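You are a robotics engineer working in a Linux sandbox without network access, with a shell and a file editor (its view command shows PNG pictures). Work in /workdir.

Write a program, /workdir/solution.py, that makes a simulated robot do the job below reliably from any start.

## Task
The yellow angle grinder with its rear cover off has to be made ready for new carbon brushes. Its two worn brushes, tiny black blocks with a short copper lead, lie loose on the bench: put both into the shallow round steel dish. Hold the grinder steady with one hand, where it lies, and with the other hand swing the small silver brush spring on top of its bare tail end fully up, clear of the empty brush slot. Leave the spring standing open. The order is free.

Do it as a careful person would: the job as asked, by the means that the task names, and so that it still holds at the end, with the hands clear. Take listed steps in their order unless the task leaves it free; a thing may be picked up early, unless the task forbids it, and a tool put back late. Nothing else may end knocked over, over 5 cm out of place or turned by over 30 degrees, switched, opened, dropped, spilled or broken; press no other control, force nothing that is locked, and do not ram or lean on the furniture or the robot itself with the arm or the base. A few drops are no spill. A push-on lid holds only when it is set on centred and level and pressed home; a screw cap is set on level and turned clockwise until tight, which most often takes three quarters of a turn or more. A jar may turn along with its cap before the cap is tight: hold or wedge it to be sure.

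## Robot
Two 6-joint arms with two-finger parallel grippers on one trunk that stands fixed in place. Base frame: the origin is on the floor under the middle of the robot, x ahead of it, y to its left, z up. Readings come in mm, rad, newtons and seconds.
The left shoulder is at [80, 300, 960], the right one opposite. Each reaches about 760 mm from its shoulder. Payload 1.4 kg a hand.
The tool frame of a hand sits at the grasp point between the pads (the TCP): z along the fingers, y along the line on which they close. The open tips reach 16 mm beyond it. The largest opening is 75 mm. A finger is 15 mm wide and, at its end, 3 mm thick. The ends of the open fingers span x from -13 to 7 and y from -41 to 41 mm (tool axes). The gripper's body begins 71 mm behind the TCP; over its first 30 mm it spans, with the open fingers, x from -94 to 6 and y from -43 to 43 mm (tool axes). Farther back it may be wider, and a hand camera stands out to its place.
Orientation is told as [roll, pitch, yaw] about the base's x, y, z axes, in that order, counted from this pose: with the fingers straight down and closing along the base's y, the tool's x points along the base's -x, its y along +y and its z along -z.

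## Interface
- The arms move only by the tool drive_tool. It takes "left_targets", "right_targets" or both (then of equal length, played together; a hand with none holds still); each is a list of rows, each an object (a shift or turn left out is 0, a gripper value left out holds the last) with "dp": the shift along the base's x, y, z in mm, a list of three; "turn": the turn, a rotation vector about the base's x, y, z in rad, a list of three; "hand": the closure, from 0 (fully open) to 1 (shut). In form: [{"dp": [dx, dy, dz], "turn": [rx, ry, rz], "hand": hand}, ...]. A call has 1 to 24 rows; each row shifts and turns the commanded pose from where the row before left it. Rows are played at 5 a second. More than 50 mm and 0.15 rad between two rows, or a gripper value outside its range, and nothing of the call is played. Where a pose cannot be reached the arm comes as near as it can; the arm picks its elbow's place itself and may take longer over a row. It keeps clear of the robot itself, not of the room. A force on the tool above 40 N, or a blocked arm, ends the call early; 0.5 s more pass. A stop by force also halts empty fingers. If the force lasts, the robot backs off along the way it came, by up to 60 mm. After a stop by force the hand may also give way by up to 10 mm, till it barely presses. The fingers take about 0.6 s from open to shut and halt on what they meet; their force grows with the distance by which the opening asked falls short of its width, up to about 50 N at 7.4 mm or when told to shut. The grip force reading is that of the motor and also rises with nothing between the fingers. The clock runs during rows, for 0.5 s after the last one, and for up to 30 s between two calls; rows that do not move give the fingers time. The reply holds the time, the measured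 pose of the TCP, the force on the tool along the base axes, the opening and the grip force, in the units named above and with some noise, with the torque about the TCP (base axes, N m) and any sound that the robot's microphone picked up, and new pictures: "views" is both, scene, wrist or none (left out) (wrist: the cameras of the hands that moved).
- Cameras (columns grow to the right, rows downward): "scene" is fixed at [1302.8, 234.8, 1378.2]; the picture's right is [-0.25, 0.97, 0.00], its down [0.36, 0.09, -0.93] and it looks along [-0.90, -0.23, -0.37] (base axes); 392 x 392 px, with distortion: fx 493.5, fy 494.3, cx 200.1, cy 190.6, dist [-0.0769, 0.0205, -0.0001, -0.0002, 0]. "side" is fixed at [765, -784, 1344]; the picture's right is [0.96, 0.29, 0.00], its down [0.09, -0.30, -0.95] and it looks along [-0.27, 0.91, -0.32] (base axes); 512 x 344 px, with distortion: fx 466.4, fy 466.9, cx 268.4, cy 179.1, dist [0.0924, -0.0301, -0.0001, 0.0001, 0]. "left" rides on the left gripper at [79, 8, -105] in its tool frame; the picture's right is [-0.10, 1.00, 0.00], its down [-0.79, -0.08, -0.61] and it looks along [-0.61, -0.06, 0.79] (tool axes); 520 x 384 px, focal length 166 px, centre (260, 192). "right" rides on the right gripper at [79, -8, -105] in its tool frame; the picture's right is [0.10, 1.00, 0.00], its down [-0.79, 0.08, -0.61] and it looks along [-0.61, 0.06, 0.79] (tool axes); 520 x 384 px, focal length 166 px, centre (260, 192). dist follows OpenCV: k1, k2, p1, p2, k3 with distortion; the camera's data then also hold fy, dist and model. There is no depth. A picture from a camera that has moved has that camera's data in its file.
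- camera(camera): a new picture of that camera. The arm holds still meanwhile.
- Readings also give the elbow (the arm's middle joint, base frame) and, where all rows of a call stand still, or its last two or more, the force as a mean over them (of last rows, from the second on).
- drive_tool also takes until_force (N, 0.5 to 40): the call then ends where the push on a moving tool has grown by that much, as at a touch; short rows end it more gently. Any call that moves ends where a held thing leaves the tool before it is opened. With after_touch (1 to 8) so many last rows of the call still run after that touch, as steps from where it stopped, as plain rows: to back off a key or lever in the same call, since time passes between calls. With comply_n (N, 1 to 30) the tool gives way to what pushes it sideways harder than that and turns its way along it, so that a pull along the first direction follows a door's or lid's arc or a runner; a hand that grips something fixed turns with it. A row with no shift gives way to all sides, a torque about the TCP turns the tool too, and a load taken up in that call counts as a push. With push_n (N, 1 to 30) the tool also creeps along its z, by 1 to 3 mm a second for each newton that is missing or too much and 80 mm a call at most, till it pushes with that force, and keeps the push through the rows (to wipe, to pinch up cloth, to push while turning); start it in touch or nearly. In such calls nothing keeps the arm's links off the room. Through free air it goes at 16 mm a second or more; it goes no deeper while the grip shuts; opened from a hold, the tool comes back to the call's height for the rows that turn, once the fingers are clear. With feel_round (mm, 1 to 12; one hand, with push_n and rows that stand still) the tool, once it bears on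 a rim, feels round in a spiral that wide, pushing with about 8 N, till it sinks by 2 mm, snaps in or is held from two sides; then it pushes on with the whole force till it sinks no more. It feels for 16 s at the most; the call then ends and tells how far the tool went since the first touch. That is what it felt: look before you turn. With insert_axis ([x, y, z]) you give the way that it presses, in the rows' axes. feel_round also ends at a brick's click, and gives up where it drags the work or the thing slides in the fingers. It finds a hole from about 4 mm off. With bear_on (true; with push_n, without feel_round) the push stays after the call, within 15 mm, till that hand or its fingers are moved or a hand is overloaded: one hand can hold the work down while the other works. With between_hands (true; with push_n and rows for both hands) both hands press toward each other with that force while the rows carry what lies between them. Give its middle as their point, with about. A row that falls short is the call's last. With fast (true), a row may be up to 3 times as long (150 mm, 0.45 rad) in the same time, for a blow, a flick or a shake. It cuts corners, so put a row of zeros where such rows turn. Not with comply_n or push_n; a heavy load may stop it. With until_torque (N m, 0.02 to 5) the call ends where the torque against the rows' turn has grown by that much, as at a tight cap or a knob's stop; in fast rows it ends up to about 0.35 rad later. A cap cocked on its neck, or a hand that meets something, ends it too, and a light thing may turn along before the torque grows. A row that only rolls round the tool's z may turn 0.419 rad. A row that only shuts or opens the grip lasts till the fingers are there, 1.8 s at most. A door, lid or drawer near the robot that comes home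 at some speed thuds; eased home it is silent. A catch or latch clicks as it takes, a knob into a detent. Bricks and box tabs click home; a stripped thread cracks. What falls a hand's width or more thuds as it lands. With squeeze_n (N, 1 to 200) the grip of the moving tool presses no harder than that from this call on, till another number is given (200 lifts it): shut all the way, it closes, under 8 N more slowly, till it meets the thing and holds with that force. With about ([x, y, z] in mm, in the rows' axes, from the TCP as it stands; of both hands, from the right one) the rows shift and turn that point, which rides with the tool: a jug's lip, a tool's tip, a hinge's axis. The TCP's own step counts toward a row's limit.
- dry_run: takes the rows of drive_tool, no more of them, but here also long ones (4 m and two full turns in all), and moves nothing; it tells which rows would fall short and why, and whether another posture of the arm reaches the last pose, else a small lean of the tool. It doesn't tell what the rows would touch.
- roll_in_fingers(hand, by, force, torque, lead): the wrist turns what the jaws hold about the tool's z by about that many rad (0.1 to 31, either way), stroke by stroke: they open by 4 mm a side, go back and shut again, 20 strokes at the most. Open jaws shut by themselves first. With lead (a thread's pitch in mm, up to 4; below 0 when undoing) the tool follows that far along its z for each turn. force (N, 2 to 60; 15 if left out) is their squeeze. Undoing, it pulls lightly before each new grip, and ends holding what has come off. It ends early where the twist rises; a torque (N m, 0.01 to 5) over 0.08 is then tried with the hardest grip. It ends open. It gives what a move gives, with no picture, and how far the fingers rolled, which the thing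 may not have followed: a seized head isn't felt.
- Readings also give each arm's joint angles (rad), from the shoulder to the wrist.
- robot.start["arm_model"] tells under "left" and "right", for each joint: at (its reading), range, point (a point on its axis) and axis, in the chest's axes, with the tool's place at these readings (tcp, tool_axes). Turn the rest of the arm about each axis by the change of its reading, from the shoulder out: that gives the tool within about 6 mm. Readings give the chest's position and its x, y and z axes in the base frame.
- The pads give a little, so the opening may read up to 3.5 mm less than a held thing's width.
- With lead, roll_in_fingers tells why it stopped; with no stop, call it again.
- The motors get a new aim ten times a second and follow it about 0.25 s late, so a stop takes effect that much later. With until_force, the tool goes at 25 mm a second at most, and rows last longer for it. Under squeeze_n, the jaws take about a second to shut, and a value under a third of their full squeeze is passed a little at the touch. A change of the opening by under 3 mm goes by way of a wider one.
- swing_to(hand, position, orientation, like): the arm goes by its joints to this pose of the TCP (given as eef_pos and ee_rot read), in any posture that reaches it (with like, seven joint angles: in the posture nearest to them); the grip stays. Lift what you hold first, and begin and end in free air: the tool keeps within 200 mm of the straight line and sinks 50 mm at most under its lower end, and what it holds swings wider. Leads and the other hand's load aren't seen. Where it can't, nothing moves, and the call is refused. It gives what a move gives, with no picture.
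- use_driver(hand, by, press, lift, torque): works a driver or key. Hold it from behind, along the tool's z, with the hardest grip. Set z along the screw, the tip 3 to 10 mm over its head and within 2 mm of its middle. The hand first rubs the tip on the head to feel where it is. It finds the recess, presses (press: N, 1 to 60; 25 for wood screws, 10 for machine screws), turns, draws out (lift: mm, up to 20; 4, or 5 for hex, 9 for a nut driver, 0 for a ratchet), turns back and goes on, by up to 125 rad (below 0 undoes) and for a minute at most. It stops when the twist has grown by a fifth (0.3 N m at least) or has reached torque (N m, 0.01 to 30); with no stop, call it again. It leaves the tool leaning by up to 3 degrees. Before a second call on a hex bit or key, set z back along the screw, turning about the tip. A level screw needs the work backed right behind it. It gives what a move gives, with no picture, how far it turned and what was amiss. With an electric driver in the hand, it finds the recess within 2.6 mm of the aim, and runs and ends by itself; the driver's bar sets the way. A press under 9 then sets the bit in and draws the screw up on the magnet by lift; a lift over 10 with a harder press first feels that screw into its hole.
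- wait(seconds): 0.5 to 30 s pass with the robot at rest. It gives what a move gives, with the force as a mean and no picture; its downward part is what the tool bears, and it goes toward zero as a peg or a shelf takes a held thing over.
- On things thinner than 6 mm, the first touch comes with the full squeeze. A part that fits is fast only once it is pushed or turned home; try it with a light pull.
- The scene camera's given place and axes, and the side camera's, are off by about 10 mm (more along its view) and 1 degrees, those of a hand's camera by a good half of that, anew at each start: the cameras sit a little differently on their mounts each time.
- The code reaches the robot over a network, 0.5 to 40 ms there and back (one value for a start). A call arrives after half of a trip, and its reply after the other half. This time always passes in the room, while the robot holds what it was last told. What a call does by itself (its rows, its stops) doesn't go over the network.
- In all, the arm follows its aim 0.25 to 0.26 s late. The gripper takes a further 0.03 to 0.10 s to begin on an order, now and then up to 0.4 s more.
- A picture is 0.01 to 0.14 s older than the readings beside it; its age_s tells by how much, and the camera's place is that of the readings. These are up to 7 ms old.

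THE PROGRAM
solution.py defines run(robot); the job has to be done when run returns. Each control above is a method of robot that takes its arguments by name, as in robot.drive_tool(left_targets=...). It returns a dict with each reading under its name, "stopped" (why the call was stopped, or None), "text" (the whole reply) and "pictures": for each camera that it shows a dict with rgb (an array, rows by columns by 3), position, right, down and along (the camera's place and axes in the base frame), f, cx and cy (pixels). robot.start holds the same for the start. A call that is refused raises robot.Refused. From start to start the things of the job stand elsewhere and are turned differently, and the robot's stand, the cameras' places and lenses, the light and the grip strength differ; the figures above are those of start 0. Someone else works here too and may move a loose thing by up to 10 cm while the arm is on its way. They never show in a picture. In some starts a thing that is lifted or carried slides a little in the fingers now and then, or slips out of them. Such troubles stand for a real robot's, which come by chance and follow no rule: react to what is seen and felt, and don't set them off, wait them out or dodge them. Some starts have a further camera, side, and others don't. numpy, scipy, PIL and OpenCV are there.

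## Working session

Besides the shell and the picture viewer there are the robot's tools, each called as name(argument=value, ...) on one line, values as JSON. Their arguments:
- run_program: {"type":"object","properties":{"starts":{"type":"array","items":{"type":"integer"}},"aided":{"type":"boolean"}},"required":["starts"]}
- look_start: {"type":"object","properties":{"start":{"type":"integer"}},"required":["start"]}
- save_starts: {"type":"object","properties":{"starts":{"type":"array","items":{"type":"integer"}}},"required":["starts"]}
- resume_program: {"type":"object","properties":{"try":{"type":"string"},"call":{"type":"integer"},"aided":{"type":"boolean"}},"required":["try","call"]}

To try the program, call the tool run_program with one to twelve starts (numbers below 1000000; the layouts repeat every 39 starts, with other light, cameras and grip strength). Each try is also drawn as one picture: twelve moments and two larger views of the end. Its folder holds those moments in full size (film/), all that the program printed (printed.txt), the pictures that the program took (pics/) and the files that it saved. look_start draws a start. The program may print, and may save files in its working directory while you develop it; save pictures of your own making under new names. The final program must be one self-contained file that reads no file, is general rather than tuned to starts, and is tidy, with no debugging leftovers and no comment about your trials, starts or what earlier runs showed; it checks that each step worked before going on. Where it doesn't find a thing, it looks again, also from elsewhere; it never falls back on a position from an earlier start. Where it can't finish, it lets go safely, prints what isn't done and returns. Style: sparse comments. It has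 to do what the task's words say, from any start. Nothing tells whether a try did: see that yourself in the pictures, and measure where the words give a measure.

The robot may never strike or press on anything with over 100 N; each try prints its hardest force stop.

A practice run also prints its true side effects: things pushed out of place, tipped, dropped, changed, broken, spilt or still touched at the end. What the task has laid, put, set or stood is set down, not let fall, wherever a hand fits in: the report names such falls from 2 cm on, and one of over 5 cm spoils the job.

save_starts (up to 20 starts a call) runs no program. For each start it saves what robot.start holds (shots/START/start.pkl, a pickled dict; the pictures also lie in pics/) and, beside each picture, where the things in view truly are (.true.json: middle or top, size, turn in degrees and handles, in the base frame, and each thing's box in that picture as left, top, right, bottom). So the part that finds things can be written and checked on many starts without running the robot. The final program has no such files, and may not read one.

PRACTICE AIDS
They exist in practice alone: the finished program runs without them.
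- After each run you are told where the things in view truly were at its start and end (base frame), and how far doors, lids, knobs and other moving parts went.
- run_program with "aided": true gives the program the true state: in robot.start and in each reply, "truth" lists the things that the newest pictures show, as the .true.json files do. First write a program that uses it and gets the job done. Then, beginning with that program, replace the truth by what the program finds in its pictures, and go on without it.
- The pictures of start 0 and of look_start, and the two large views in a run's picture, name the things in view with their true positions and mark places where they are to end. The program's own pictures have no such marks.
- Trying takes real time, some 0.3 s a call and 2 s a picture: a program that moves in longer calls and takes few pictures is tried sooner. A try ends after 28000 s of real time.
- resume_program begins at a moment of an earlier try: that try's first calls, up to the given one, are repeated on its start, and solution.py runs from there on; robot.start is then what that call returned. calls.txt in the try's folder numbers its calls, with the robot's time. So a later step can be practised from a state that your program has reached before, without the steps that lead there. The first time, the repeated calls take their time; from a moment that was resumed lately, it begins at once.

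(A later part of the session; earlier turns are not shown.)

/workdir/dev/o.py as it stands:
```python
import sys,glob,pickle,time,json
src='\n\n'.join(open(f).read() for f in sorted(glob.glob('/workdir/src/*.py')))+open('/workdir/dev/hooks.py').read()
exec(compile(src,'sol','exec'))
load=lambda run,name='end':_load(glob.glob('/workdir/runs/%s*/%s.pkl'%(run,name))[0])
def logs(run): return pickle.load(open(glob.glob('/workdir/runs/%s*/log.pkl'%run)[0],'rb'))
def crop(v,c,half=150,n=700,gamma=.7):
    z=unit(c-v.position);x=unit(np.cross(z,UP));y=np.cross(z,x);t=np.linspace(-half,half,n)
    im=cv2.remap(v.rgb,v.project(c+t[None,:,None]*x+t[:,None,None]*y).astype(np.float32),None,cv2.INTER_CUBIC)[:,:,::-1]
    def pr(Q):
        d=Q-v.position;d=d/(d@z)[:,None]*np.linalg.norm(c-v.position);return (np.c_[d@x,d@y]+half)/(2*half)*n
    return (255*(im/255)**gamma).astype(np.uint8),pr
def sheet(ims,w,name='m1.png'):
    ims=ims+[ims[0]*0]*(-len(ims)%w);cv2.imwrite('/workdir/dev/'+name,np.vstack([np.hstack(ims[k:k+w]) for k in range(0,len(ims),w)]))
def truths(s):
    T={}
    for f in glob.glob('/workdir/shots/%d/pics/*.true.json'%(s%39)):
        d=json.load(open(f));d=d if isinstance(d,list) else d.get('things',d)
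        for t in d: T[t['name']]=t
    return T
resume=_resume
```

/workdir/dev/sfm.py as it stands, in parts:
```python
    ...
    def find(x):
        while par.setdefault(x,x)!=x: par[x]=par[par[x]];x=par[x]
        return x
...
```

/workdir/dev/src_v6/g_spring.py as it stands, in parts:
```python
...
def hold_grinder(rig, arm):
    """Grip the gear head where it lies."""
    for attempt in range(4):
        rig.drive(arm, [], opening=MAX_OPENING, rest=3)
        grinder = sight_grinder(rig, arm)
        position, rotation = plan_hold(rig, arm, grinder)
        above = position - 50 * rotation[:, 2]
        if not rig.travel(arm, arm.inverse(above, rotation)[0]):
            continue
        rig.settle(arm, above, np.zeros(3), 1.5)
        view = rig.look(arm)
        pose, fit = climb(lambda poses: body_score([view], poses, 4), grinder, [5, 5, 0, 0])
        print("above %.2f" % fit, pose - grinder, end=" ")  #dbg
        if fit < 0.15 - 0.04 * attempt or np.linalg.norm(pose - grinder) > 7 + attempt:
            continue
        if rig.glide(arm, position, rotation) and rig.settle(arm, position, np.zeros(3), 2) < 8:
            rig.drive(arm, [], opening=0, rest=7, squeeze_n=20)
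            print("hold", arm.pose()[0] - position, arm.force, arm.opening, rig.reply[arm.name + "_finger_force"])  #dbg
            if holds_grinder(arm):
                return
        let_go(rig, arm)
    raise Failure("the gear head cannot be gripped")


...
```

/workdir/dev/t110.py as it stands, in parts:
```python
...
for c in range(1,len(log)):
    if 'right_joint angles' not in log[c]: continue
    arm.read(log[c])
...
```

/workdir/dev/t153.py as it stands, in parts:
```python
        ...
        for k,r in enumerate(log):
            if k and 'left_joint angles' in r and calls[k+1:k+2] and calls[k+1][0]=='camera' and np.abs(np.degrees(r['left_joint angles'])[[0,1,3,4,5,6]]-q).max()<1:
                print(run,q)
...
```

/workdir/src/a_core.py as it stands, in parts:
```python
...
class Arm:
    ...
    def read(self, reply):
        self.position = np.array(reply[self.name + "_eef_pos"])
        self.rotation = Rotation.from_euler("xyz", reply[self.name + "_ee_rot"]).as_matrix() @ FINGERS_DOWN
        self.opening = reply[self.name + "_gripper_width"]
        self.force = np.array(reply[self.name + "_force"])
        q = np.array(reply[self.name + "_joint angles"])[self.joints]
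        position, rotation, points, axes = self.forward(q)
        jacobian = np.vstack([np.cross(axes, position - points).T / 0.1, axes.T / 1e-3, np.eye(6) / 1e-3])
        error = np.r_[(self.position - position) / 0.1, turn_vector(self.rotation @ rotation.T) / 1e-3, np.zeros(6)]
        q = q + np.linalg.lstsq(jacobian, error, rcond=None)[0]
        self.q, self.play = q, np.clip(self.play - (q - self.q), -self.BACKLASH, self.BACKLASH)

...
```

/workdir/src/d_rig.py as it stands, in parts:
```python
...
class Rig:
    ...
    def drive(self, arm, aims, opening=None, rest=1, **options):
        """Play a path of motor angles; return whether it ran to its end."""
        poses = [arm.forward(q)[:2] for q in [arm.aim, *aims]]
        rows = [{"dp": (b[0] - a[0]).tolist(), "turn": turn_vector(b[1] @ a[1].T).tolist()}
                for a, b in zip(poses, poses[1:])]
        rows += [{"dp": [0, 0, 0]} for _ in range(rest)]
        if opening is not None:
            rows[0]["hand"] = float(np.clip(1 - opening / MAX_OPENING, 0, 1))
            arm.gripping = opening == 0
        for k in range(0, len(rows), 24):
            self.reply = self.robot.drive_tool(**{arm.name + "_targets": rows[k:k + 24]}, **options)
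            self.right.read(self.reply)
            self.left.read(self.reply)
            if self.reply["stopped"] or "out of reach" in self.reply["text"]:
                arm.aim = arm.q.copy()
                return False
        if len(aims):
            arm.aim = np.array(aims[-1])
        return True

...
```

```bash
cd /workdir; cut -c1-330 runs/071_start480/dbg.txt; cd dev; cat > t154.py <<'E'
from o import *
log,calls=logs(sys.argv[1]);n=sys.argv[2]
for k in range(int(sys.argv[3]),int(sys.argv[4])):
    r=log[k]
    if 'time_s' in r: print(k,len(calls[k][1].get(n+'_targets',[])),r['time_s'],r[n+'_eef_pos'],r[n+'_gripper_width'],r[n+'_finger_force'],r[n+'_force'],(r['stopped'] or '')[:90], r['text'][r['text'].find('sound'):][:60] if 'sound' in r['text'] else '')
E
python t154.py 071_start480 right 140 168; grep -n reach ../runs/071_start341/dbg.txt | cut -c1-300
```

```text
map 920.6542633096067 [536.   90.  963.7] 0.7866797942280549 [384.2 119.7 975.5   0. ] 0.5140401142663437
<map_room call 58>

lead 0.47 [495. -84. 935.] False right 3 dish [ 0. -4.  0.] 0.36 [0.67 bulk 0.00 copper 0.29 block 1.00] gold 0.54 close 0.67 [-0.6  0.5 -1.2] u [269.   0.   0.]
pinch cost 0.01 lean 0.20 tilt 0.17 open 22 bend 1.06 gap 56.0 [ 0.9 -0.  -3.6] others 5
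sight [-0.4  0.6 -0.3] 1.61 [-0.9  0.7 -0.6] 1.85 [-0.   0.7  1. ] [-0.3 -0.5  0.6] shut 5.3 lifted 5.3
release cost 0.02 lean 0.66 tilt 0.61 bend 0.95 gap 14.1 [ 1.6 -0.8 30. ]
dish [ 0. -2.  0.] 0.61 down [-0.2  0.2 -1.9] 5.3
dish [0. 0. 0.] 0.71 0.45 [  6.   3. -18.] 0.03 [-14.   7. -16.] 
lead 0.33 [ 521. -136.  936.] False right 3 dish  0.08 [0.39 bulk 0.36 copper 0.34 block 1.00] gold 0.51 [0.33 bulk 0.35 copper 0.37 block 1.00] gold 0.49 close 0.27 [ 1.   1.6 -2.4] u [296. 285.   0.]
pinch cost 0.06 lean 0.38 tilt -0.19 open 19 bend 1.02 gap 67.7 [3.6 0.1 0.9] others 1317
sight [-0.2  0.4  0.3] 1.59 [-0.5  0.  -0. ] 2.20 [ 0.3 -0.5 -0.8] [0.3 0.1 0.1] shut 4.0 lifted 4.0
release cost 0.17 lean 0.70 tilt -0.46 bend 0.99 gap 10.6 [-31.5  -2.9  30. ]
[call 163: stopped in row 1 (right hand): the held thing left the tool; the commanded pose is now the measured one] dish [ 0.  0. -2.] 0.67 0.49 [  8.   5. -20.] 0.49 [ 10. -48. -26.] <stow_brushes call 175>
watch [-1.5 -2.4 -1.5  0. ] 0.87 6 0.29
body [ 4.6  4.7 -0.5  0. ] 0.55
above 0.27 [-0.6 -1.7  0.   0. ] hold [ 2.1  0.5 -0.3] [-0.2 -0.7 -0.2] 53.4 18.2
<held call 217>
push 0.30 0.15 1.0 55.0 sight [ 1.9 -1.3  0.   0. ] 0.93 level 1.3 end 7.3,-8.7,1.3 after 19
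watch [-0.4 -2.7 -3.6  0. ] 0.91 81 0.36
watch [ 1.5 -0.3 -1.1  0. ] 0.92 81 0.47
<open_spring call 283>
<withdraw call 284>
140 4 233.3 [553.1, -51.6, 986.8] 22.1 0.0 [-2.7, -1.0, 0.2]  
141 1 234.0 [553.1, -51.6, 986.7] 22.1 0.1 [-3.2, -0.3, 0.3]  
143 1 243.4 [552.9, -52.5, 987.0] 22.1 0.1 [4.6, 1.9, -0.5]  
144 7 245.3 [517.2, -147.8, 1006.4] 19.3 0.1 [-6.8, -0.7, -3.7]  
145 3 246.4 [518.5, -148.4, 997.7] 19.3 0.0 [-5.0, -1.3, -2.8]  
146 1 247.2 [518.5, -148.4, 997.7] 19.3 0.1 [-4.6, -2.2, -1.9]  
148 11 250.1 [523.1, -144.1, 974.8] 19.3 0.2 [0.3, -0.9, 1.9]  
149 8 252.3 [525.1, -136.6, 960.2] 19.3 0.0 [0.7, -1.1, 2.2]  
150 1 253.0 [525.1, -136.6, 960.2] 19.3 0.1 [0.0, -1.8, 1.7]  
152 7 255.1 [527.3, -132.2, 949.2] 19.3 0.0 [0.8, -1.1, 1.8]  
153 2 256.2 [525.8, -133.6, 945.0] 19.3 0.1 [-9.5, -2.6, -3.1]  
154 2 257.1 [526.3, -133.3, 945.3] 19.3 0.1 [-5.6, -2.1, -1.9]  
155 2 258.0 [525.7, -132.9, 946.4] 19.3 0.0 [-0.5, -1.2, -1.5]  
156 2 258.9 [526.3, -132.7, 946.0] 19.3 0.1 [-2.4, -0.8, -0.1]  
157 2 259.8 [526.7, -132.7, 948.0] 19.3 0.1 [-3.7, -1.0, -0.6]  
158 6 262.4 [529.0, -131.0, 949.7] 4.0 19.8 [2.4, 0.5, 1.8]  
159 6 264.1 [528.9, -131.0, 949.7] 4.0 19.6 [1.7, -0.3, 1.4]  
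160 11 266.8 [522.5, -141.4, 985.5] 4.0 20.2 [-3.4, -0.7, -1.9]  
161 1 271.7 [522.7, -141.8, 987.1] 4.0 19.3 [-0.8, 0.1, -0.9]  
162 7 273.6 [507.9, 75.7, 1022.0] 0.8 0.3 [0.6, -0.3, -0.6]  
163 3 274.3 [507.5, 76.2, 1021.7] 0.8 0.0 [-0.1, -0.1, -1.5] stopped in row 1 (right hand): the held thing left the tool; the commanded pose is now the 
164 10 276.9 [562.6, 139.0, 1037.1] 0.8 0.1 [-3.3, -4.8, -1.1]  
165 1 277.6 [562.6, 139.1, 1037.1] 0.8 0.1 [-3.1, -5.1, 0.4]  
167 13 281.1 [509.2, 115.9, 1035.8] 0.8 0.1 [2.2, 2.3, 0.2]  
18:[call 206: reach] above 0.26 [-3.3 -1.6  0.   0. ] hold [-4.3  0.1 -1.4] [3.  1.2 0.9] 55.5 17.0
22:[call 256: reach] watch [ 2.9  0.2 -0.1  0. ] 0.94 83 0.53
```

```bash
cd /workdir; grep -l "left the tool" runs/*/printed.txt runs/*/dbg.txt 2>/dev/null; cd dev; cat > t155.py <<'E'
from o import *
log,calls=logs('071_start341')
for k in (205,206,207,255,256,257):
    r=log[k]
    if 'time_s' in r: print(k,list(calls[k][1]),np.degrees(r['left_joint angles']).round(),np.degrees(r['right_joint angles']).round(),r['text'][:260].replace('\n',' ') if 'reach' in r['text'] else '')
rig=load('071_start341')[0];print(np.degrees(rig.left.limits).T)
E
python t155.py; tail -8 ../runs/071_start341/dbg.txt | cut -c1-250
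```

```text
runs/033_start91/printed.txt
runs/055_start255/printed.txt
runs/071_start480/printed.txt
runs/055_start255/dbg.txt
runs/071_start480/dbg.txt
205 ['left_targets'] [-6. 38.  0. 44. 83. 76. 81.] [-17.   9.   0.  75.  68.  60.  43.] 
206 ['left_targets'] [-6. 38.  0. 44. 83. 76. 81.] [-17.   9.   0.  75.  68.  60.  43.] time_s: 356.9 left_eef_pos: [535.0, 264.1, 1040.5] left_ee_rot: [-0.302, 0.197, 1.443] left_force: [4.2, -0.6, -0.8] left_moment: [0.06, -0.62, -0.04] left_gripper_width: 74.9 left_finger_force: 0.0 left_joint angles: [-0.101, 0.67, 0.0, 0.766, 1.447, 1.318, 1
207 ['left_targets'] [-6. 38.  0. 44. 83. 76. 81.] [-17.   9.   0.  75.  68.  60.  43.] 
255 ['left_targets'] [-6. 36.  0. 48. 83. 76. 81.] [30. 44.  0. 64.  1. 76. 68.] 
256 ['left_targets'] [-6. 35.  0. 49. 84. 75. 81.] [30. 44.  0. 64.  1. 76. 68.] time_s: 425.2 left_eef_pos: [516.3, 262.8, 1040.2] left_ee_rot: [-0.257, 0.213, 1.463] left_force: [-0.9, 1.0, -3.8] left_moment: [0.05, -0.55, 0.02] left_gripper_width: 75.2 left_finger_force: 0.1 left_joint angles: [-0.103, 0.613, 0.0, 0.855, 1.461, 1.314, 1
257 ['left_targets'] [-6. 32.  0. 49. 84. 75. 81.] [30. 44.  0. 64.  1. 76. 68.] 
[[-148.  -88.    2.  -88.    2. -118.]
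 [ 173.  118.  175.   88.  178.  118.]]
body [-1.1  2.7  1.4 -0. ] 0.54
[call 206: reach] above 0.26 [-3.3 -1.6  0.   0. ] hold [-4.3  0.1 -1.4] [3.  1.2 0.9] 55.5 17.0
<held call 214>
push 0.20 0.45 1.0 59.0 sight [-0.3 -0.3  0.   0. ] 0.93 level 2.1 end 7.3,-9.0,2.2 after 17
watch [-0.6  0.9 -2.4  0. ] 0.88 83 0.40
[call 256: reach] watch [ 2.9  0.2 -0.1  0. ] 0.94 83 0.53
<open_spring call 272>
<withdraw call 274>
```

View /workdir/runs/071_start480/film.png

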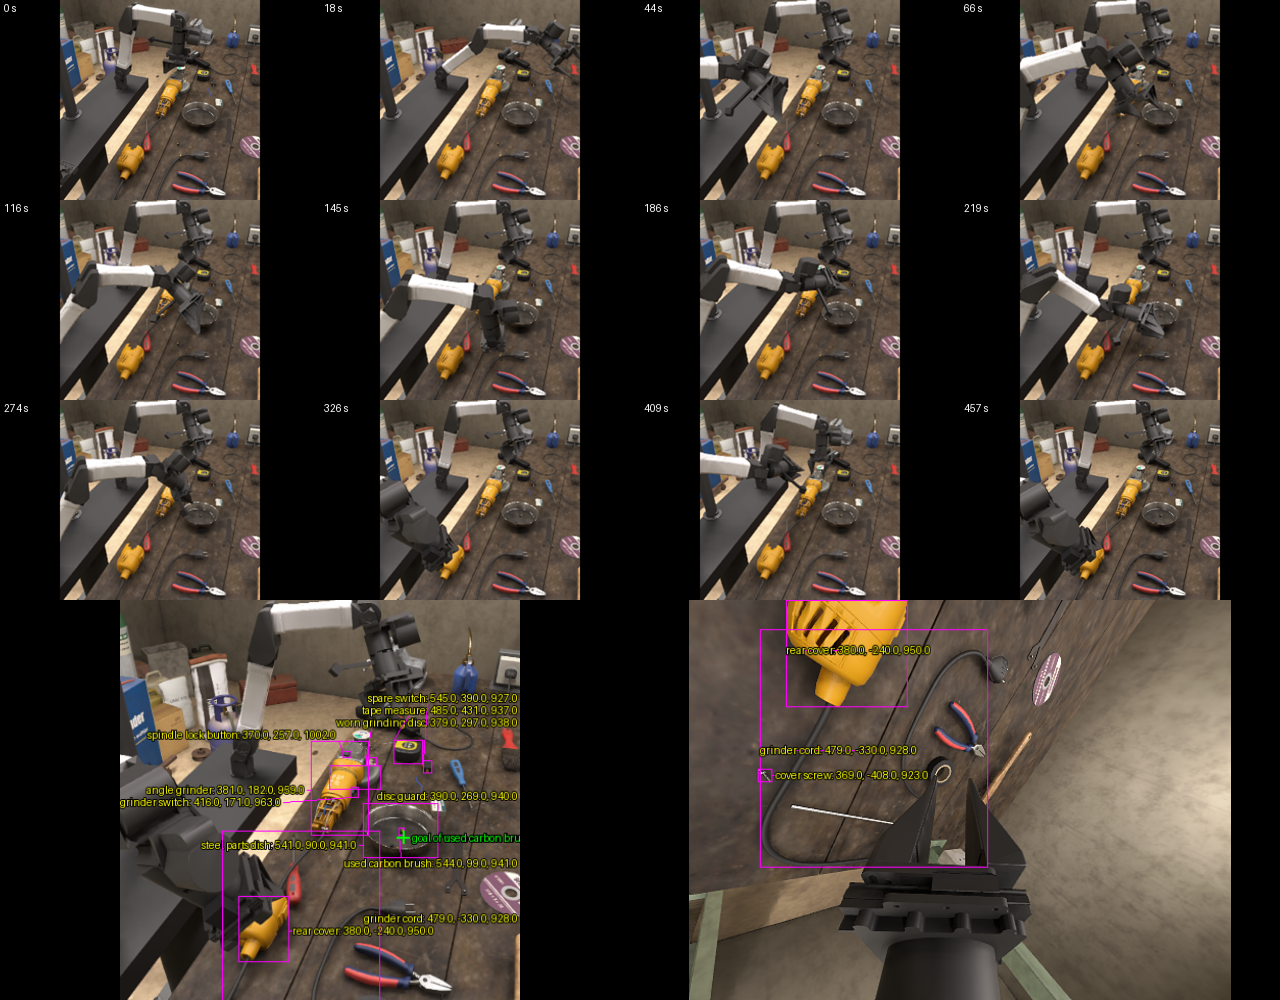

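```bash
cd /workdir; grep -B4 -A3 "left the tool" runs/033_start91/printed.txt | cut -c1-300; echo; grep -B4 -A3 "left the tool" runs/055_start255/dbg.txt | cut -c1-300; cd dev; python - <<'E'
from o import *
for run in ('033_start91','055_start255'):
    log,calls=logs(run)
    for k,r in enumerate(log):
        if r.get('stopped') and 'left the tool' in r['stopped']:
            n='right' if 'right' in r['stopped'] else 'left'
            for j in range(k-7,k+2):
                r=log[j]
                if 'time_s' in r: print(j,len(calls[j][1].get(n+'_targets',[])),r['time_s'],r[n+'_eef_pos'],r[n+'_gripper_width'],r[n+'_finger_force'],(r['stopped'] or '')[:30])
log,calls=logs('071_start341');print(log[206]['text'][-400:])
E
```

```text
watch [ 3.8  2.4 -4.4  0. ] 0.91 2 0.45
body [-0.8  2.1  0.1  0. ] 0.53
above 0.20 hold [ 0.4 -8.  -2.6] [-3.7 -0.7 -0.9] 64.7 17.2
<held call 171>
push 0.20 0.80 1.0 49.0 [call 172: stopped in row 3 (left hand): the held thing left the tool; the commanded pose is now the measured one] watch [-1.8 -0.4  1.4  0. ] 0.85 5 0.46
push 0.20 0.80 1.0 49.0 sight [-1.3  0.3  0.   0. ] 0.88 level 2.8 end 7.4,-8.0,1.9 after 30
watch [ 1.6  0.7 -0.   0. ] 0.93 79 0.61
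watch [-0.8  0.1  0.1  0. ] 0.90 82 0.44

pinch cost 0.12 lean 1.15 tilt -0.90 open 14 bend 0.62 gap 9.5 [ 2.  -0.1 -0.3] others 0
sight [-1.4  0.3 -0.5] 0.95 [-1.   0.2 -0.2] 1.06 [-0.2 -1.   0. ] [ 0.9 -0.  -1.5] shut 3.5 lifted 3.5
release cost 1.06 lean 1.03 tilt -0.47 bend 0.62 gap 8.0 [-11.8 -26.1  38.5]
dish [ 6.  8. -4.] 0.52 dish [-2. -6.  2.] 0.58 release cost 1.60 lean 1.07 tilt -0.76 bend 0.48 gap 6.8 [-11.   30.8  38. ]
dish [ 0.  6. -2.] 0.53 [call 140: stopped in row 3 (right hand): the held thing left the tool; the commanded pose is now the measured one] down [ 1.7 -0.3 -1.7] 0.2
down [ 1.3 -0.6 -0.8] 12.6
dish [-4.  4.  2.] 0.72 0.44 [ 11.  -2. -26.] 0.43 [  0.  15. -26.] <stow_brushes call 160>
watch [-3.9  3.4 -0.9  0. ] 0.91 7 0.25
165 2 321.9 [577.4, 302.0, 984.3] 74.7 0.0 
166 2 322.9 [577.4, 301.8, 984.5] 74.7 0.1 
167 2 323.8 [577.4, 301.6, 984.4] 74.7 0.0 
168 2 324.8 [577.6, 301.5, 984.4] 74.7 0.1 
169 2 325.7 [577.6, 301.3, 984.4] 74.7 0.1 
170 2 326.6 [577.9, 300.6, 984.4] 74.7 0.1 
171 7 329.4 [578.1, 291.2, 982.1] 64.7 17.2 
172 0 330.6 [576.8, 293.3, 981.8] 60.2 17.0 stopped in row 3 (left hand): 
173 0 334.3 [576.7, 293.7, 981.9] 60.2 16.9 
134 7 285.9 [698.5, 10.2, 1122.1] 3.5 15.6 
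135 24 291.3 [669.7, 47.0, 1142.9] 3.5 16.1 
136 1 292.2 [668.9, 49.9, 1150.5] 3.5 15.6 
137 10 294.8 [684.0, 59.1, 1061.6] 3.5 15.4 
139 10 297.8 [693.1, 58.4, 987.1] 3.5 15.7 
140 3 299.2 [693.9, 60.1, 988.4] 0.2 0.1 stopped in row 3 (right hand):
141 4 300.7 [693.6, 60.0, 992.0] 12.6 0.0 
698, -0.037, -0.911]
right_force: [2.3, -0.2, 1.9]
right_moment: [0.03, -0.05, 0.01]
right_gripper_width: 13.5
right_finger_force: 0.1
right_joint angles: [-0.288, 0.164, 0.0, 1.311, 1.187, 1.04, 0.742]
right_elbow: [119.6, -319.9, 1219.2]
left joints allow a turn about the tool's z of: [0.0, -0.524]
chest position: [0.2, -0.0, 960.0]
chest axes: [[1.0, 0.0, 0.0], [0.0, 1.0, 0.0], [0.0, 0.0, 1.0]]
```

run_program(starts=[331,332,334,335,336,337,326])

```text
start 331: the program ran to its end; ended at 536 s after 338 calls; force stops 0; side effects: none; picture: runs/072_start331/film.png
truly, at the start (base frame, mm): worn carbon brush middle [602.0, -179.0, 927.0], turned -84.0 degrees; steel parts dish middle [670.0, -12.0, 941.0], turned 0.0 degrees; used carbon brush middle [650.0, -126.0, 927.0], turned -90.0 degrees; angle grinder middle [531.0, 132.0, 959.0], turned 0.0 degrees; solder spool middle [509.0, 392.0, 938.0], turned -90.0 degrees; rear cover middle [530.0, -291.0, 950.0], turned 1.0 degrees; worn grinding disc middle [530.0, 248.0, 938.0], turned -90.0 degrees; disc guard middle [540.0, 219.0, 940.0], turned to -0.0 degrees (shut -40.0, open 40.0); spindle lock button middle [520.0, 207.0, 1002.0], slid to -0.0 (shut 0.0, open 4.0); cover screw middle [519.0, -458.0, 923.0], turned -140.0 degrees; cross-head screwdriver middle [519.0, -113.0, 928.0], turned -66.0 degrees; tape lock slider middle [599.0, 384.0, 937.0], slid to 0.0 (shut 0.0, open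 6.0); grinder switch middle [565.0, 121.0, 963.0], slid to -0.0 (shut 0.0, open 12.0); grinder cord middle [629.0, -381.0, 929.0]; tape measure middle [635.0, 381.0, 937.0], turned -87.0 degrees; side handle middle [464.0, 610.0, 941.0], turned 172.0 degrees
truly, at the end (base frame, mm): worn carbon brush middle [688.0, -33.0, 937.0], turned -32.0 degrees; steel parts dish middle [670.0, -12.0, 941.0], turned 0.0 degrees; used carbon brush middle [668.0, -1.0, 941.0], turned -110.0 degrees; angle grinder middle [531.0, 132.0, 959.0], turned 1.0 degrees; spindle lock button middle [520.0, 207.0, 1002.0], slid to -0.0 (shut 0.0, open 4.0); guard clamp lever middle [509.0, 271.0, 955.0], turned to -0.0 degrees (shut 0.0, open 70.0); rear cover middle [529.0, -290.0, 950.0], turned 2.0 degrees; worn grinding disc middle [530.0, 248.0, 938.0], turned -90.0 degrees; solder spool middle [509.0, 392.0, 938.0], turned -90.0 degrees; disc guard middle [540.0, 219.0, 940.0], turned to -0.0 degrees (shut -40.0, open 40.0); cross-head screwdriver middle [519.0, -112.0, 928.0], turned -67.0 degrees; tape lock slider middle [599.0, 384.0, 937.0], slid to 0.0 (shut 0.0, open 6.0); tape hook middle [603.0, 398.0, 937.0], slid to -0.0 (shut 0.0, open 48.0); grinder switch middle [566.0, 121.0, 963.0], slid to -0.0 (shut 0.0, open 12.0); tape measure middle [635.0, 381.0, 937.0], turned -87.0 degrees; grinder cord middle [629.0, -380.0, 928.0]
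truly, parts that move: disc guard turns from -40 (shut) to 40 (open) degrees: -0 at the start, -0 to -0 on the way, -0 at the end; spindle lock button slides from 0 (shut) to 4 (open) mm: -0 at the start, -0 to -0 on the way, -0 at the end; tape lock slider slides from 0 (shut) to 6 (open) mm: 0 at the start, 0 to 0 on the way, 0 at the end; grinder switch slides from 0 (shut) to 12 (open) mm: -0 at the start, -0 to -0 on the way, -0 at the end; guard clamp lever turns from 0 (shut) to 70 (open) degrees: -0 at the start, -0 to -0 on the way, -0 at the end; tape hook slides from 0 (shut) to 48 (open) mm: -0 at the start, -0 to -0 on the way, -0 at the end; brush box flap turns from 0 (shut) to 130 (open) degrees: -0 at the start, -0 to -0 on the way, -0 at the end; spare switch rocker turns from -10 (shut) to 10 (open) degrees: -10 at the start, -10 to -10 on the way, -10 at the end
drags 0 leads 3 pinches 2 shut 6.0 4.2 releases 2 hold 55.1 pushes 21 23 watch 7 3 77 80

start 332: the program ran to its end; ended at 493 s after 324 calls; force stops 0; side effects: none; picture: runs/072_start332/film.png
truly, at the start (base frame, mm): worn carbon brush middle [642.0, -184.0, 927.0], turned 84.0 degrees; steel parts dish middle [674.0, 49.0, 941.0], turned 7.0 degrees; used carbon brush middle [650.0, -126.0, 927.0], turned -90.0 degrees; angle grinder middle [531.0, 132.0, 959.0], turned 0.0 degrees; guard clamp lever middle [509.0, 271.0, 955.0], turned to -0.0 degrees (shut 0.0, open 70.0); solder spool middle [509.0, 392.0, 938.0], turned -90.0 degrees; rear cover middle [530.0, -291.0, 950.0], turned 1.0 degrees; worn grinding disc middle [530.0, 248.0, 938.0], turned -90.0 degrees; disc guard middle [540.0, 219.0, 940.0], turned to -0.0 degrees (shut -40.0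, open 40.0); spindle lock button middle [520.0, 207.0, 1002.0], slid to -0.0 (shut 0.0, open 4.0); cover screw middle [519.0, -458.0, 923.0], turned -140.0 degrees; cross-head screwdriver middle [519.0, -113.0, 928.0], turned -66.0 degrees; tape lock slider middle [599.0, 384.0, 937.0], slid to 0.0 (shut 0.0, open 6.0); grinder switch middle [565.0, 121.0, 963.0], slid to -0.0 (shut 0.0, open 12.0); grinder cord middle [629.0, -381.0, 929.0]; tape measure middle [635.0, 381.0, 937.0], turned -87.0 degrees
truly, at the end (base frame, mm): worn carbon brush middle [687.0, 12.0, 937.0], turned 92.0 degrees; steel parts dish middle [674.0, 48.0, 941.0], turned 6.0 degrees; used carbon brush middle [682.0, 53.0, 941.0], turned -115.0 degrees; angle grinder middle [531.0, 132.0, 959.0], turned 0.0 degrees; spindle lock button middle [520.0, 207.0, 1002.0], slid to -0.0 (shut 0.0, open 4.0); guard clamp lever middle [509.0, 271.0, 955.0], turned to -0.0 degrees (shut 0.0, open 70.0); rear cover middle [530.0, -291.0, 950.0], turned 1.0 degrees; worn grinding disc middle [530.0, 248.0, 938.0], turned -90.0 degrees; solder spool middle [509.0, 392.0, 938.0], turned -90.0 degrees; disc guard middle [540.0, 219.0, 940.0], turned to 0.0 degrees (shut -40.0, open 40.0); cross-head screwdriver middle [519.0, -113.0, 928.0], turned -66.0 degrees; tape lock slider middle [599.0, 384.0, 937.0], slid to 0.0 (shut 0.0, open 6.0); tape hook middle [603.0, 398.0, 937.0], slid to -0.0 (shut 0.0, open 48.0); grinder switch middle [565.0, 121.0, 963.0], slid to -0.0 (shut 0.0, open 12.0); tape measure middle [635.0, 381.0, 937.0], turned -87.0 degrees; grinder cord middle [629.0, -381.0, 929.0]
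truly, parts that move: guard clamp lever turns from 0 (shut) to 70 (open) degrees: -0 at the start, -0 to -0 on the way, -0 at the end; disc guard turns from -40 (shut) to 40 (open) degrees: -0 at the start, -0 to -0 on the way, 0 at the end; spindle lock button slides from 0 (shut) to 4 (open) mm: -0 at the start, -0 to -0 on the way, -0 at the end; tape lock slider slides from 0 (shut) to 6 (open) mm: 0 at the start, 0 to 0 on the way, 0 at the end; grinder switch slides from 0 (shut) to 12 (open) mm: -0 at the start, -0 to -0 on the way, -0 at the end; tape hook slides from 0 (shut) to 48 (open) mm: -0 at the start, -0 to -0 on the way, -0 at the end; brush box flap turns from 0 (shut) to 130 (open) degrees: -0 at the start, -0 to -0 on the way, -0 at the end; spare switch rocker turns from -10 (shut) to 10 (open) degrees: -10 at the start, -10 to -10 on the way, -10 at the end
drags 0 leads 2 pinches 2 shut 4.0 3.9 releases 2 hold 55.9 pushes 29 watch 3 78 76

start 334: the program ran to its end; ended at 603 s after 403 calls; force stops 0; side effects: none; picture: runs/072_start334/film.png
truly, at the start (base frame, mm): worn carbon brush middle [669.0, -174.0, 927.0], turned 31.0 degrees; steel parts dish middle [665.0, 54.0, 941.0], turned -94.0 degrees; used carbon brush middle [650.0, -126.0, 927.0], turned -90.0 degrees; angle grinder middle [531.0, 132.0, 959.0], turned 0.0 degrees; solder spool middle [509.0, 392.0, 938.0], turned -90.0 degrees; rear cover middle [530.0, -291.0, 950.0], turned 1.0 degrees; worn grinding disc middle [530.0, 248.0, 938.0], turned -90.0 degrees; disc guard middle [540.0, 219.0, 940.0], turned to -0.0 degrees (shut -40.0, open 40.0); spindle lock button middle [520.0, 207.0, 1002.0], slid to -0.0 (shut 0.0, open 4.0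); cover screw middle [519.0, -458.0, 923.0], turned -140.0 degrees; cross-head screwdriver middle [519.0, -113.0, 928.0], turned -66.0 degrees; tape lock slider middle [599.0, 384.0, 937.0], slid to 0.0 (shut 0.0, open 6.0); grinder switch middle [565.0, 121.0, 963.0], slid to -0.0 (shut 0.0, open 12.0); grinder cord middle [629.0, -381.0, 929.0]; tape measure middle [635.0, 381.0, 937.0], turned -87.0 degrees; side handle middle [464.0, 610.0, 941.0], turned 172.0 degrees
truly, at the end (base frame, mm): worn carbon brush middle [651.0, 39.0, 939.0], turned 47.0 degrees; steel parts dish middle [665.0, 54.0, 941.0], turned -94.0 degrees; used carbon brush middle [680.0, 61.0, 941.0], turned -132.0 degrees; angle grinder middle [531.0, 132.0, 959.0], turned 1.0 degrees; spindle lock button middle [520.0, 207.0, 1002.0], slid to -0.0 (shut 0.0, open 4.0); guard clamp lever middle [509.0, 271.0, 955.0], turned to -0.0 degrees (shut 0.0, open 70.0); rear cover middle [530.0, -290.0, 950.0], turned 2.0 degrees; worn grinding disc middle [529.0, 248.0, 938.0], turned -89.0 degrees; solder spool middle [509.0, 392.0, 938.0], turned -90.0 degrees; disc guard middle [540.0, 219.0, 940.0], turned to -0.0 degrees (shut -40.0, open 40.0); cross-head screwdriver middle [519.0, -112.0, 928.0], turned -67.0 degrees; tape lock slider middle [599.0, 384.0, 937.0], slid to 0.0 (shut 0.0, open 6.0); tape hook middle [603.0, 398.0, 937.0], slid to -0.0 (shut 0.0, open 48.0); grinder switch middle [566.0, 121.0, 963.0], slid to -0.0 (shut 0.0, open 12.0); tape measure middle [635.0, 381.0, 937.0], turned -87.0 degrees; grinder cord middle [629.0, -380.0, 928.0]
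truly, parts that move: disc guard turns from -40 (shut) to 40 (open) degrees: -0 at the start, -0 to -0 on the way, -0 at the end; spindle lock button slides from 0 (shut) to 4 (open) mm: -0 at the start, -0 to -0 on the way, -0 at the end; tape lock slider slides from 0 (shut) to 6 (open) mm: 0 at the start, 0 to 0 on the way, 0 at the end; grinder switch slides from 0 (shut) to 12 (open) mm: -0 at the start, -0 to -0 on the way, -0 at the end; guard clamp lever turns from 0 (shut) to 70 (open) degrees: -0 at the start, -0 to -0 on the way, -0 at the end; tape hook slides from 0 (shut) to 48 (open) mm: -0 at the start, -0 to -0 on the way, -0 at the end; brush box flap turns from 0 (shut) to 130 (open) degrees: -0 at the start, -0 to -0 on the way, -0 at the end; spare switch rocker turns from -10 (shut) to 10 (open) degrees: -10 at the start, -10 to -10 on the way, -10 at the end
drags 0 leads 6 pinches 2 shut 4.2 4.3 releases 2 hold 55.9 pushes 28 22 watch 7 5 80 79

start 335: the program ran to its end; ended at 474 s after 309 calls; force stops 0; side effects: none; picture: runs/072_start335/film.png
truly, at the start (base frame, mm): worn carbon brush middle [623.0, -163.0, 927.0], turned -175.0 degrees; steel parts dish middle [686.0, 34.0, 941.0], turned 4.0 degrees; used carbon brush middle [650.0, -126.0, 927.0], turned -90.0 degrees; angle grinder middle [531.0, 132.0, 959.0], turned 0.0 degrees; solder spool middle [509.0, 392.0, 938.0], turned -90.0 degrees; rear cover middle [530.0, -291.0, 950.0], turned 1.0 degrees; worn grinding disc middle [530.0, 248.0, 938.0], turned -90.0 degrees; disc guard middle [540.0, 219.0, 940.0], turned to -0.0 degrees (shut -40.0, open 40.0); spindle lock button middle [520.0, 207.0, 1002.0], slid to -0.0 (shut 0.0,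 open 4.0); cover screw middle [519.0, -458.0, 923.0], turned -140.0 degrees; cross-head screwdriver middle [519.0, -113.0, 928.0], turned -66.0 degrees; grinder switch middle [565.0, 121.0, 963.0], slid to -0.0 (shut 0.0, open 12.0); grinder cord middle [629.0, -381.0, 929.0]; tape measure middle [635.0, 381.0, 937.0], turned -87.0 degrees; side handle middle [464.0, 610.0, 941.0], turned 172.0 degrees; soldering gun middle [587.0, 607.0, 936.0], turned -103.0 degrees
truly, at the end (base frame, mm): worn carbon brush middle [685.0, 5.0, 939.0], turned -142.0 degrees; steel parts dish middle [686.0, 32.0, 941.0], turned 1.0 degrees; used carbon brush middle [706.0, 37.0, 937.0], turned -19.0 degrees; angle grinder middle [531.0, 132.0, 959.0], turned 0.0 degrees; spindle lock button middle [520.0, 207.0, 1002.0], slid to -0.0 (shut 0.0, open 4.0); guard clamp lever middle [509.0, 271.0, 955.0], turned to -0.0 degrees (shut 0.0, open 70.0); rear cover middle [530.0, -291.0, 950.0], turned 1.0 degrees; worn grinding disc middle [530.0, 248.0, 938.0], turned -90.0 degrees; solder spool middle [509.0, 392.0, 938.0], turned -90.0 degrees; disc guard middle [540.0, 219.0, 940.0], turned to -0.0 degrees (shut -40.0, open 40.0); cross-head screwdriver middle [519.0, -113.0, 928.0], turned -66.0 degrees; tape lock slider middle [599.0, 384.0, 937.0], slid to 0.0 (shut 0.0, open 6.0); tape hook middle [603.0, 398.0, 937.0], slid to -0.0 (shut 0.0, open 48.0); grinder switch middle [565.0, 121.0, 963.0], slid to -0.0 (shut 0.0, open 12.0); tape measure middle [635.0, 381.0, 937.0], turned -87.0 degrees; grinder cord middle [629.0, -381.0, 929.0]
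truly, parts that move: disc guard turns from -40 (shut) to 40 (open) degrees: -0 at the start, -0 to -0 on the way, -0 at the end; spindle lock button slides from 0 (shut) to 4 (open) mm: -0 at the start, -0 to -0 on the way, -0 at the end; grinder switch slides from 0 (shut) to 12 (open) mm: -0 at the start, -0 to -0 on the way, -0 at the end; guard clamp lever turns from 0 (shut) to 70 (open) degrees: -0 at the start, -0 to -0 on the way, -0 at the end; tape lock slider slides from 0 (shut) to 6 (open) mm: 0 at the start, 0 to 0 on the way, 0 at the end; tape hook slides from 0 (shut) to 48 (open) mm: -0 at the start, -0 to -0 on the way, -0 at the end; brush box flap turns from 0 (shut) to 130 (open) degrees: -0 at the start, -0 to -0 on the way, -0 at the end; spare switch rocker turns from -10 (shut) to 10 (open) degrees: -10 at the start, -10 to -10 on the way, -10 at the end
drags 0 leads 4 pinches 2 shut 5.0 4.0 releases 2 hold 55.7 pushes 18 watch 8 79 80

start 336: the program ran to its end; ended at 513 s after 353 calls; force stops 1, the hardest at 40 N; side effects: none; picture: runs/072_start336/film.png
truly, at the start (base frame, mm): worn carbon brush middle [605.0, -171.0, 927.0], turned 89.0 degrees; steel parts dish middle [668.0, -11.0, 941.0], turned -86.0 degrees; used carbon brush middle [650.0, -126.0, 927.0], turned -90.0 degrees; angle grinder middle [531.0, 132.0, 959.0], turned 0.0 degrees; solder spool middle [509.0, 392.0, 938.0], turned -90.0 degrees; rear cover middle [530.0, -291.0, 950.0], turned 1.0 degrees; worn grinding disc middle [530.0, 248.0, 938.0], turned -90.0 degrees; disc guard middle [540.0, 219.0, 940.0], turned to -0.0 degrees (shut -40.0, open 40.0); spindle lock button middle [520.0, 207.0, 1002.0], slid to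 -0.0 (shut 0.0, open 4.0); cover screw middle [519.0, -458.0, 923.0], turned -140.0 degrees; cross-head screwdriver middle [519.0, -113.0, 928.0], turned -66.0 degrees; tape lock slider middle [599.0, 384.0, 937.0], slid to 0.0 (shut 0.0, open 6.0); grinder switch middle [565.0, 121.0, 963.0], slid to -0.0 (shut 0.0, open 12.0); grinder cord middle [629.0, -381.0, 929.0]; tape measure middle [635.0, 381.0, 937.0], turned -87.0 degrees; side handle middle [464.0, 610.0, 941.0], turned 172.0 degrees
truly, at the end (base frame, mm): worn carbon brush middle [679.0, 18.0, 937.0], turned 10.0 degrees; steel parts dish middle [668.0, -11.0, 941.0], turned -86.0 degrees; used carbon brush middle [663.0, -12.0, 937.0], turned -144.0 degrees; angle grinder middle [531.0, 132.0, 959.0], turned 0.0 degrees; spindle lock button middle [520.0, 207.0, 1002.0], slid to -0.0 (shut 0.0, open 4.0); rear cover middle [530.0, -291.0, 950.0], turned 1.0 degrees; guard clamp lever middle [509.0, 271.0, 955.0], turned to -0.0 degrees (shut 0.0, open 70.0); worn grinding disc middle [530.0, 248.0, 938.0], turned -90.0 degrees; solder spool middle [509.0, 392.0, 938.0], turned -90.0 degrees; disc guard middle [540.0, 218.0, 940.0], turned to -0.0 degrees (shut -40.0, open 40.0); cross-head screwdriver middle [519.0, -113.0, 928.0], turned -66.0 degrees; cover screw middle [519.0, -458.0, 923.0], turned -140.0 degrees; tape lock slider middle [599.0, 384.0, 937.0], slid to 0.0 (shut 0.0, open 6.0); tape hook middle [603.0, 398.0, 937.0], slid to -0.0 (shut 0.0, open 48.0); grinder cord middle [629.0, -381.0, 929.0]; grinder switch middle [565.0, 121.0, 963.0], slid to -0.0 (shut 0.0, open 12.0)
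truly, parts that move: disc guard turns from -40 (shut) to 40 (open) degrees: -0 at the start, -0 to -0 on the way, -0 at the end; spindle lock button slides from 0 (shut) to 4 (open) mm: -0 at the start, -0 to -0 on the way, -0 at the end; tape lock slider slides from 0 (shut) to 6 (open) mm: 0 at the start, 0 to 0 on the way, 0 at the end; grinder switch slides from 0 (shut) to 12 (open) mm: -0 at the start, -0 to -0 on the way, -0 at the end; guard clamp lever turns from 0 (shut) to 70 (open) degrees: -0 at the start, -0 to -0 on the way, -0 at the end; tape hook slides from 0 (shut) to 48 (open) mm: -0 at the start, -0 to -0 on the way, -0 at the end; brush box flap turns from 0 (shut) to 130 (open) degrees: -0 at the start, -0 to -0 on the way, -0 at the end; spare switch rocker turns from -10 (shut) to 10 (open) degrees: -10 at the start, -10 to -10 on the way, -10 at the end
drags 0 leads 3 pinches 3 shut 5.1 0.3 4.2 releases 2 hold 55.7 pushes 24 watch 4 79 83
[call 205: stopped in row 1 (right hand): the force on the tool passed

start 337: the program ran to its end; ended at 499 s after 319 calls; force stops 0; side effects: none; picture: runs/072_start337/film.png
truly, at the start (base frame, mm): worn carbon brush middle [668.0, -164.0, 927.0], turned -122.0 degrees; steel parts dish middle [670.0, 61.0, 941.0], turned 180.0 degrees; used carbon brush middle [650.0, -126.0, 927.0], turned -90.0 degrees; angle grinder middle [531.0, 132.0, 959.0], turned 0.0 degrees; guard clamp lever middle [509.0, 271.0, 955.0], turned to -0.0 degrees (shut 0.0, open 70.0); solder spool middle [509.0, 392.0, 938.0], turned -90.0 degrees; rear cover middle [530.0, -291.0, 950.0], turned 1.0 degrees; worn grinding disc middle [530.0, 248.0, 938.0], turned -90.0 degrees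; disc guard middle [540.0, 219.0, 940.0], turned to -0.0 degrees (shut -40.0, open 40.0); spindle lock button middle [520.0, 207.0, 1002.0], slid to -0.0 (shut 0.0, open 4.0); cover screw middle [519.0, -458.0, 923.0], turned -140.0 degrees; cross-head screwdriver middle [519.0, -113.0, 928.0], turned -66.0 degrees; tape lock slider middle [599.0, 384.0, 937.0], slid to 0.0 (shut 0.0, open 6.0); grinder switch middle [565.0, 121.0, 963.0], slid to -0.0 (shut 0.0, open 12.0); grinder cord middle [629.0, -381.0, 929.0]; tape measure middle [635.0, 381.0, 937.0], turned -87.0 degrees
truly, at the end (base frame, mm): worn carbon brush middle [664.0, 92.0, 937.0], turned -132.0 degrees; steel parts dish middle [670.0, 60.0, 941.0], turned 179.0 degrees; used carbon brush middle [672.0, 76.0, 937.0], turned 33.0 degrees; angle grinder middle [531.0, 132.0, 959.0], turned 1.0 degrees; spindle lock button middle [520.0, 207.0, 1002.0], slid to -0.0 (shut 0.0, open 4.0); guard clamp lever middle [509.0, 271.0, 955.0], turned to -0.0 degrees (shut 0.0, open 70.0); rear cover middle [530.0, -290.0, 950.0], turned 2.0 degrees; worn grinding disc middle [530.0, 247.0, 938.0], turned -89.0 degrees; solder spool middle [509.0, 392.0, 938.0], turned -90.0 degrees; disc guard middle [540.0, 219.0, 940.0], turned to -0.0 degrees (shut -40.0, open 40.0); tape lock slider middle [599.0, 384.0, 937.0], slid to 0.0 (shut 0.0, open 6.0); cross-head screwdriver middle [519.0, -112.0, 928.0], turned -67.0 degrees; tape hook middle [603.0, 398.0, 937.0], slid to -0.0 (shut 0.0, open 48.0); grinder switch middle [566.0, 121.0, 963.0], slid to 0.0 (shut 0.0, open 12.0); tape measure middle [635.0, 381.0, 937.0], turned -87.0 degrees; grinder cord middle [629.0, -380.0, 928.0]
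truly, parts that move: guard clamp lever turns from 0 (shut) to 70 (open) degrees: -0 at the start, -0 to -0 on the way, -0 at the end; disc guard turns from -40 (shut) to 40 (open) degrees: -0 at the start, -0 to -0 on the way, -0 at the end; spindle lock button slides from 0 (shut) to 4 (open) mm: -0 at the start, -0 to -0 on the way, -0 at the end; tape lock slider slides from 0 (shut) to 6 (open) mm: 0 at the start, 0 to 0 on the way, 0 at the end; grinder switch slides from 0 (shut) to 12 (open) mm: -0 at the start, -0 to -0 on the way, 0 at the end; tape hook slides from 0 (shut) to 48 (open) mm: -0 at the start, -0 to -0 on the way, -0 at the end; brush box flap turns from 0 (shut) to 130 (open) degrees: -0 at the start, -0 to -0 on the way, -0 at the end; spare switch rocker turns from -10 (shut) to 10 (open) degrees: -10 at the start, -10 to -10 on the way, -10 at the end
drags 0 leads 4 pinches 2 shut 6.5 7.0 releases 2 hold 55.3 pushes 32 watch 6 79 80

start 326: the program ran to its end; ended at 911 s after 572 calls; force stops 0; side effects: none; picture: runs/072_start326/film.png
truly, at the start (base frame, mm): worn carbon brush middle [787.0, -50.0, 927.0], turned 13.0 degrees; steel parts dish middle [720.0, 68.0, 941.0], turned 4.0 degrees; used carbon brush middle [700.0, -76.0, 927.0], turned -90.0 degrees; angle grinder middle [581.0, 182.0, 959.0], turned 0.0 degrees; guard clamp lever middle [559.0, 321.0, 955.0], turned to -0.0 degrees (shut 0.0, open 70.0); worn grinding disc middle [580.0, 298.0, 938.0], turned -90.0 degrees; rear cover middle [580.0, -241.0, 950.0], turned 1.0 degrees; disc guard middle [590.0, 269.0, 940.0], turned to -0.0 degrees (shut -40.0, open 40.0); cover screw middle [569.0, -408.0, 923.0], turned -140.0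 degrees; spindle lock button middle [570.0, 257.0, 1002.0], slid to -0.0 (shut 0.0, open 4.0); solder spool middle [559.0, 442.0, 938.0], turned -90.0 degrees; grinder switch middle [615.0, 171.0, 963.0], slid to -0.0 (shut 0.0, open 12.0); cross-head screwdriver middle [569.0, -63.0, 928.0], turned -66.0 degrees; grinder cord middle [679.0, -331.0, 929.0]; tape lock slider middle [649.0, 434.0, 937.0], slid to 0.0 (shut 0.0, open 6.0); tape hook middle [653.0, 448.0, 937.0], slid to -0.0 (shut 0.0, open 48.0)
truly, at the end (base frame, mm): worn carbon brush middle [799.0, -45.0, 927.0], turned 15.0 degrees; steel parts dish middle [724.0, 70.0, 941.0], turned 2.0 degrees; used carbon brush middle [726.0, 69.0, 937.0], turned -56.0 degrees; angle grinder middle [582.0, 182.0, 959.0], turned 2.0 degrees; spindle lock button middle [569.0, 256.0, 1002.0], slid to -0.0 (shut 0.0, open 4.0); guard clamp lever middle [557.0, 320.0, 955.0], turned to -0.0 degrees (shut 0.0, open 70.0); worn grinding disc middle [578.0, 297.0, 938.0], turned -88.0 degrees; rear cover middle [580.0, -239.0, 950.0], turned 3.0 degrees; disc guard middle [589.0, 269.0, 940.0], turned to 0.0 degrees (shut -40.0, open 40.0); solder spool middle [559.0, 442.0, 938.0], turned -90.0 degrees; grinder switch middle [617.0, 172.0, 963.0], slid to -0.0 (shut 0.0, open 12.0); cross-head screwdriver middle [569.0, -62.0, 928.0], turned -67.0 degrees; tape lock slider middle [649.0, 434.0, 937.0], slid to 0.0 (shut 0.0, open 6.0); grinder cord middle [680.0, -330.0, 929.0]; tape hook middle [653.0, 448.0, 937.0], slid to -0.0 (shut 0.0, open 48.0); tape measure middle [685.0, 431.0, 937.0], turned -87.0 degrees
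truly, parts that move: guard clamp lever turns from 0 (shut) to 70 (open) degrees: -0 at the start, -0 to -0 on the way, -0 at the end; disc guard turns from -40 (shut) to 40 (open) degrees: -0 at the start, -0 to -0 on the way, 0 at the end; spindle lock button slides from 0 (shut) to 4 (open) mm: -0 at the start, -0 to -0 on the way, -0 at the end; grinder switch slides from 0 (shut) to 12 (open) mm: -0 at the start, -0 to -0 on the way, -0 at the end; tape lock slider slides from 0 (shut) to 6 (open) mm: 0 at the start, 0 to 0 on the way, 0 at the end; tape hook slides from 0 (shut) to 48 (open) mm: -0 at the start, -0 to -0 on the way, -0 at the end; brush box flap turns from 0 (shut) to 130 (open) degrees: -0 at the start, -0 to -0 on the way, -0 at the end; upper brush spring turns from 0 (shut) to 80 (open) degrees: 0 at the start, 0 to 80 on the way, 80 at the end
drags 0 leads 18 pinches 5 shut 6.8 0.0 0.3 releases 1 hold 59.0 pushes 21 17 watch 7 27 80 79
Not done: the brushes are not both in the dish (no further brush is to
```

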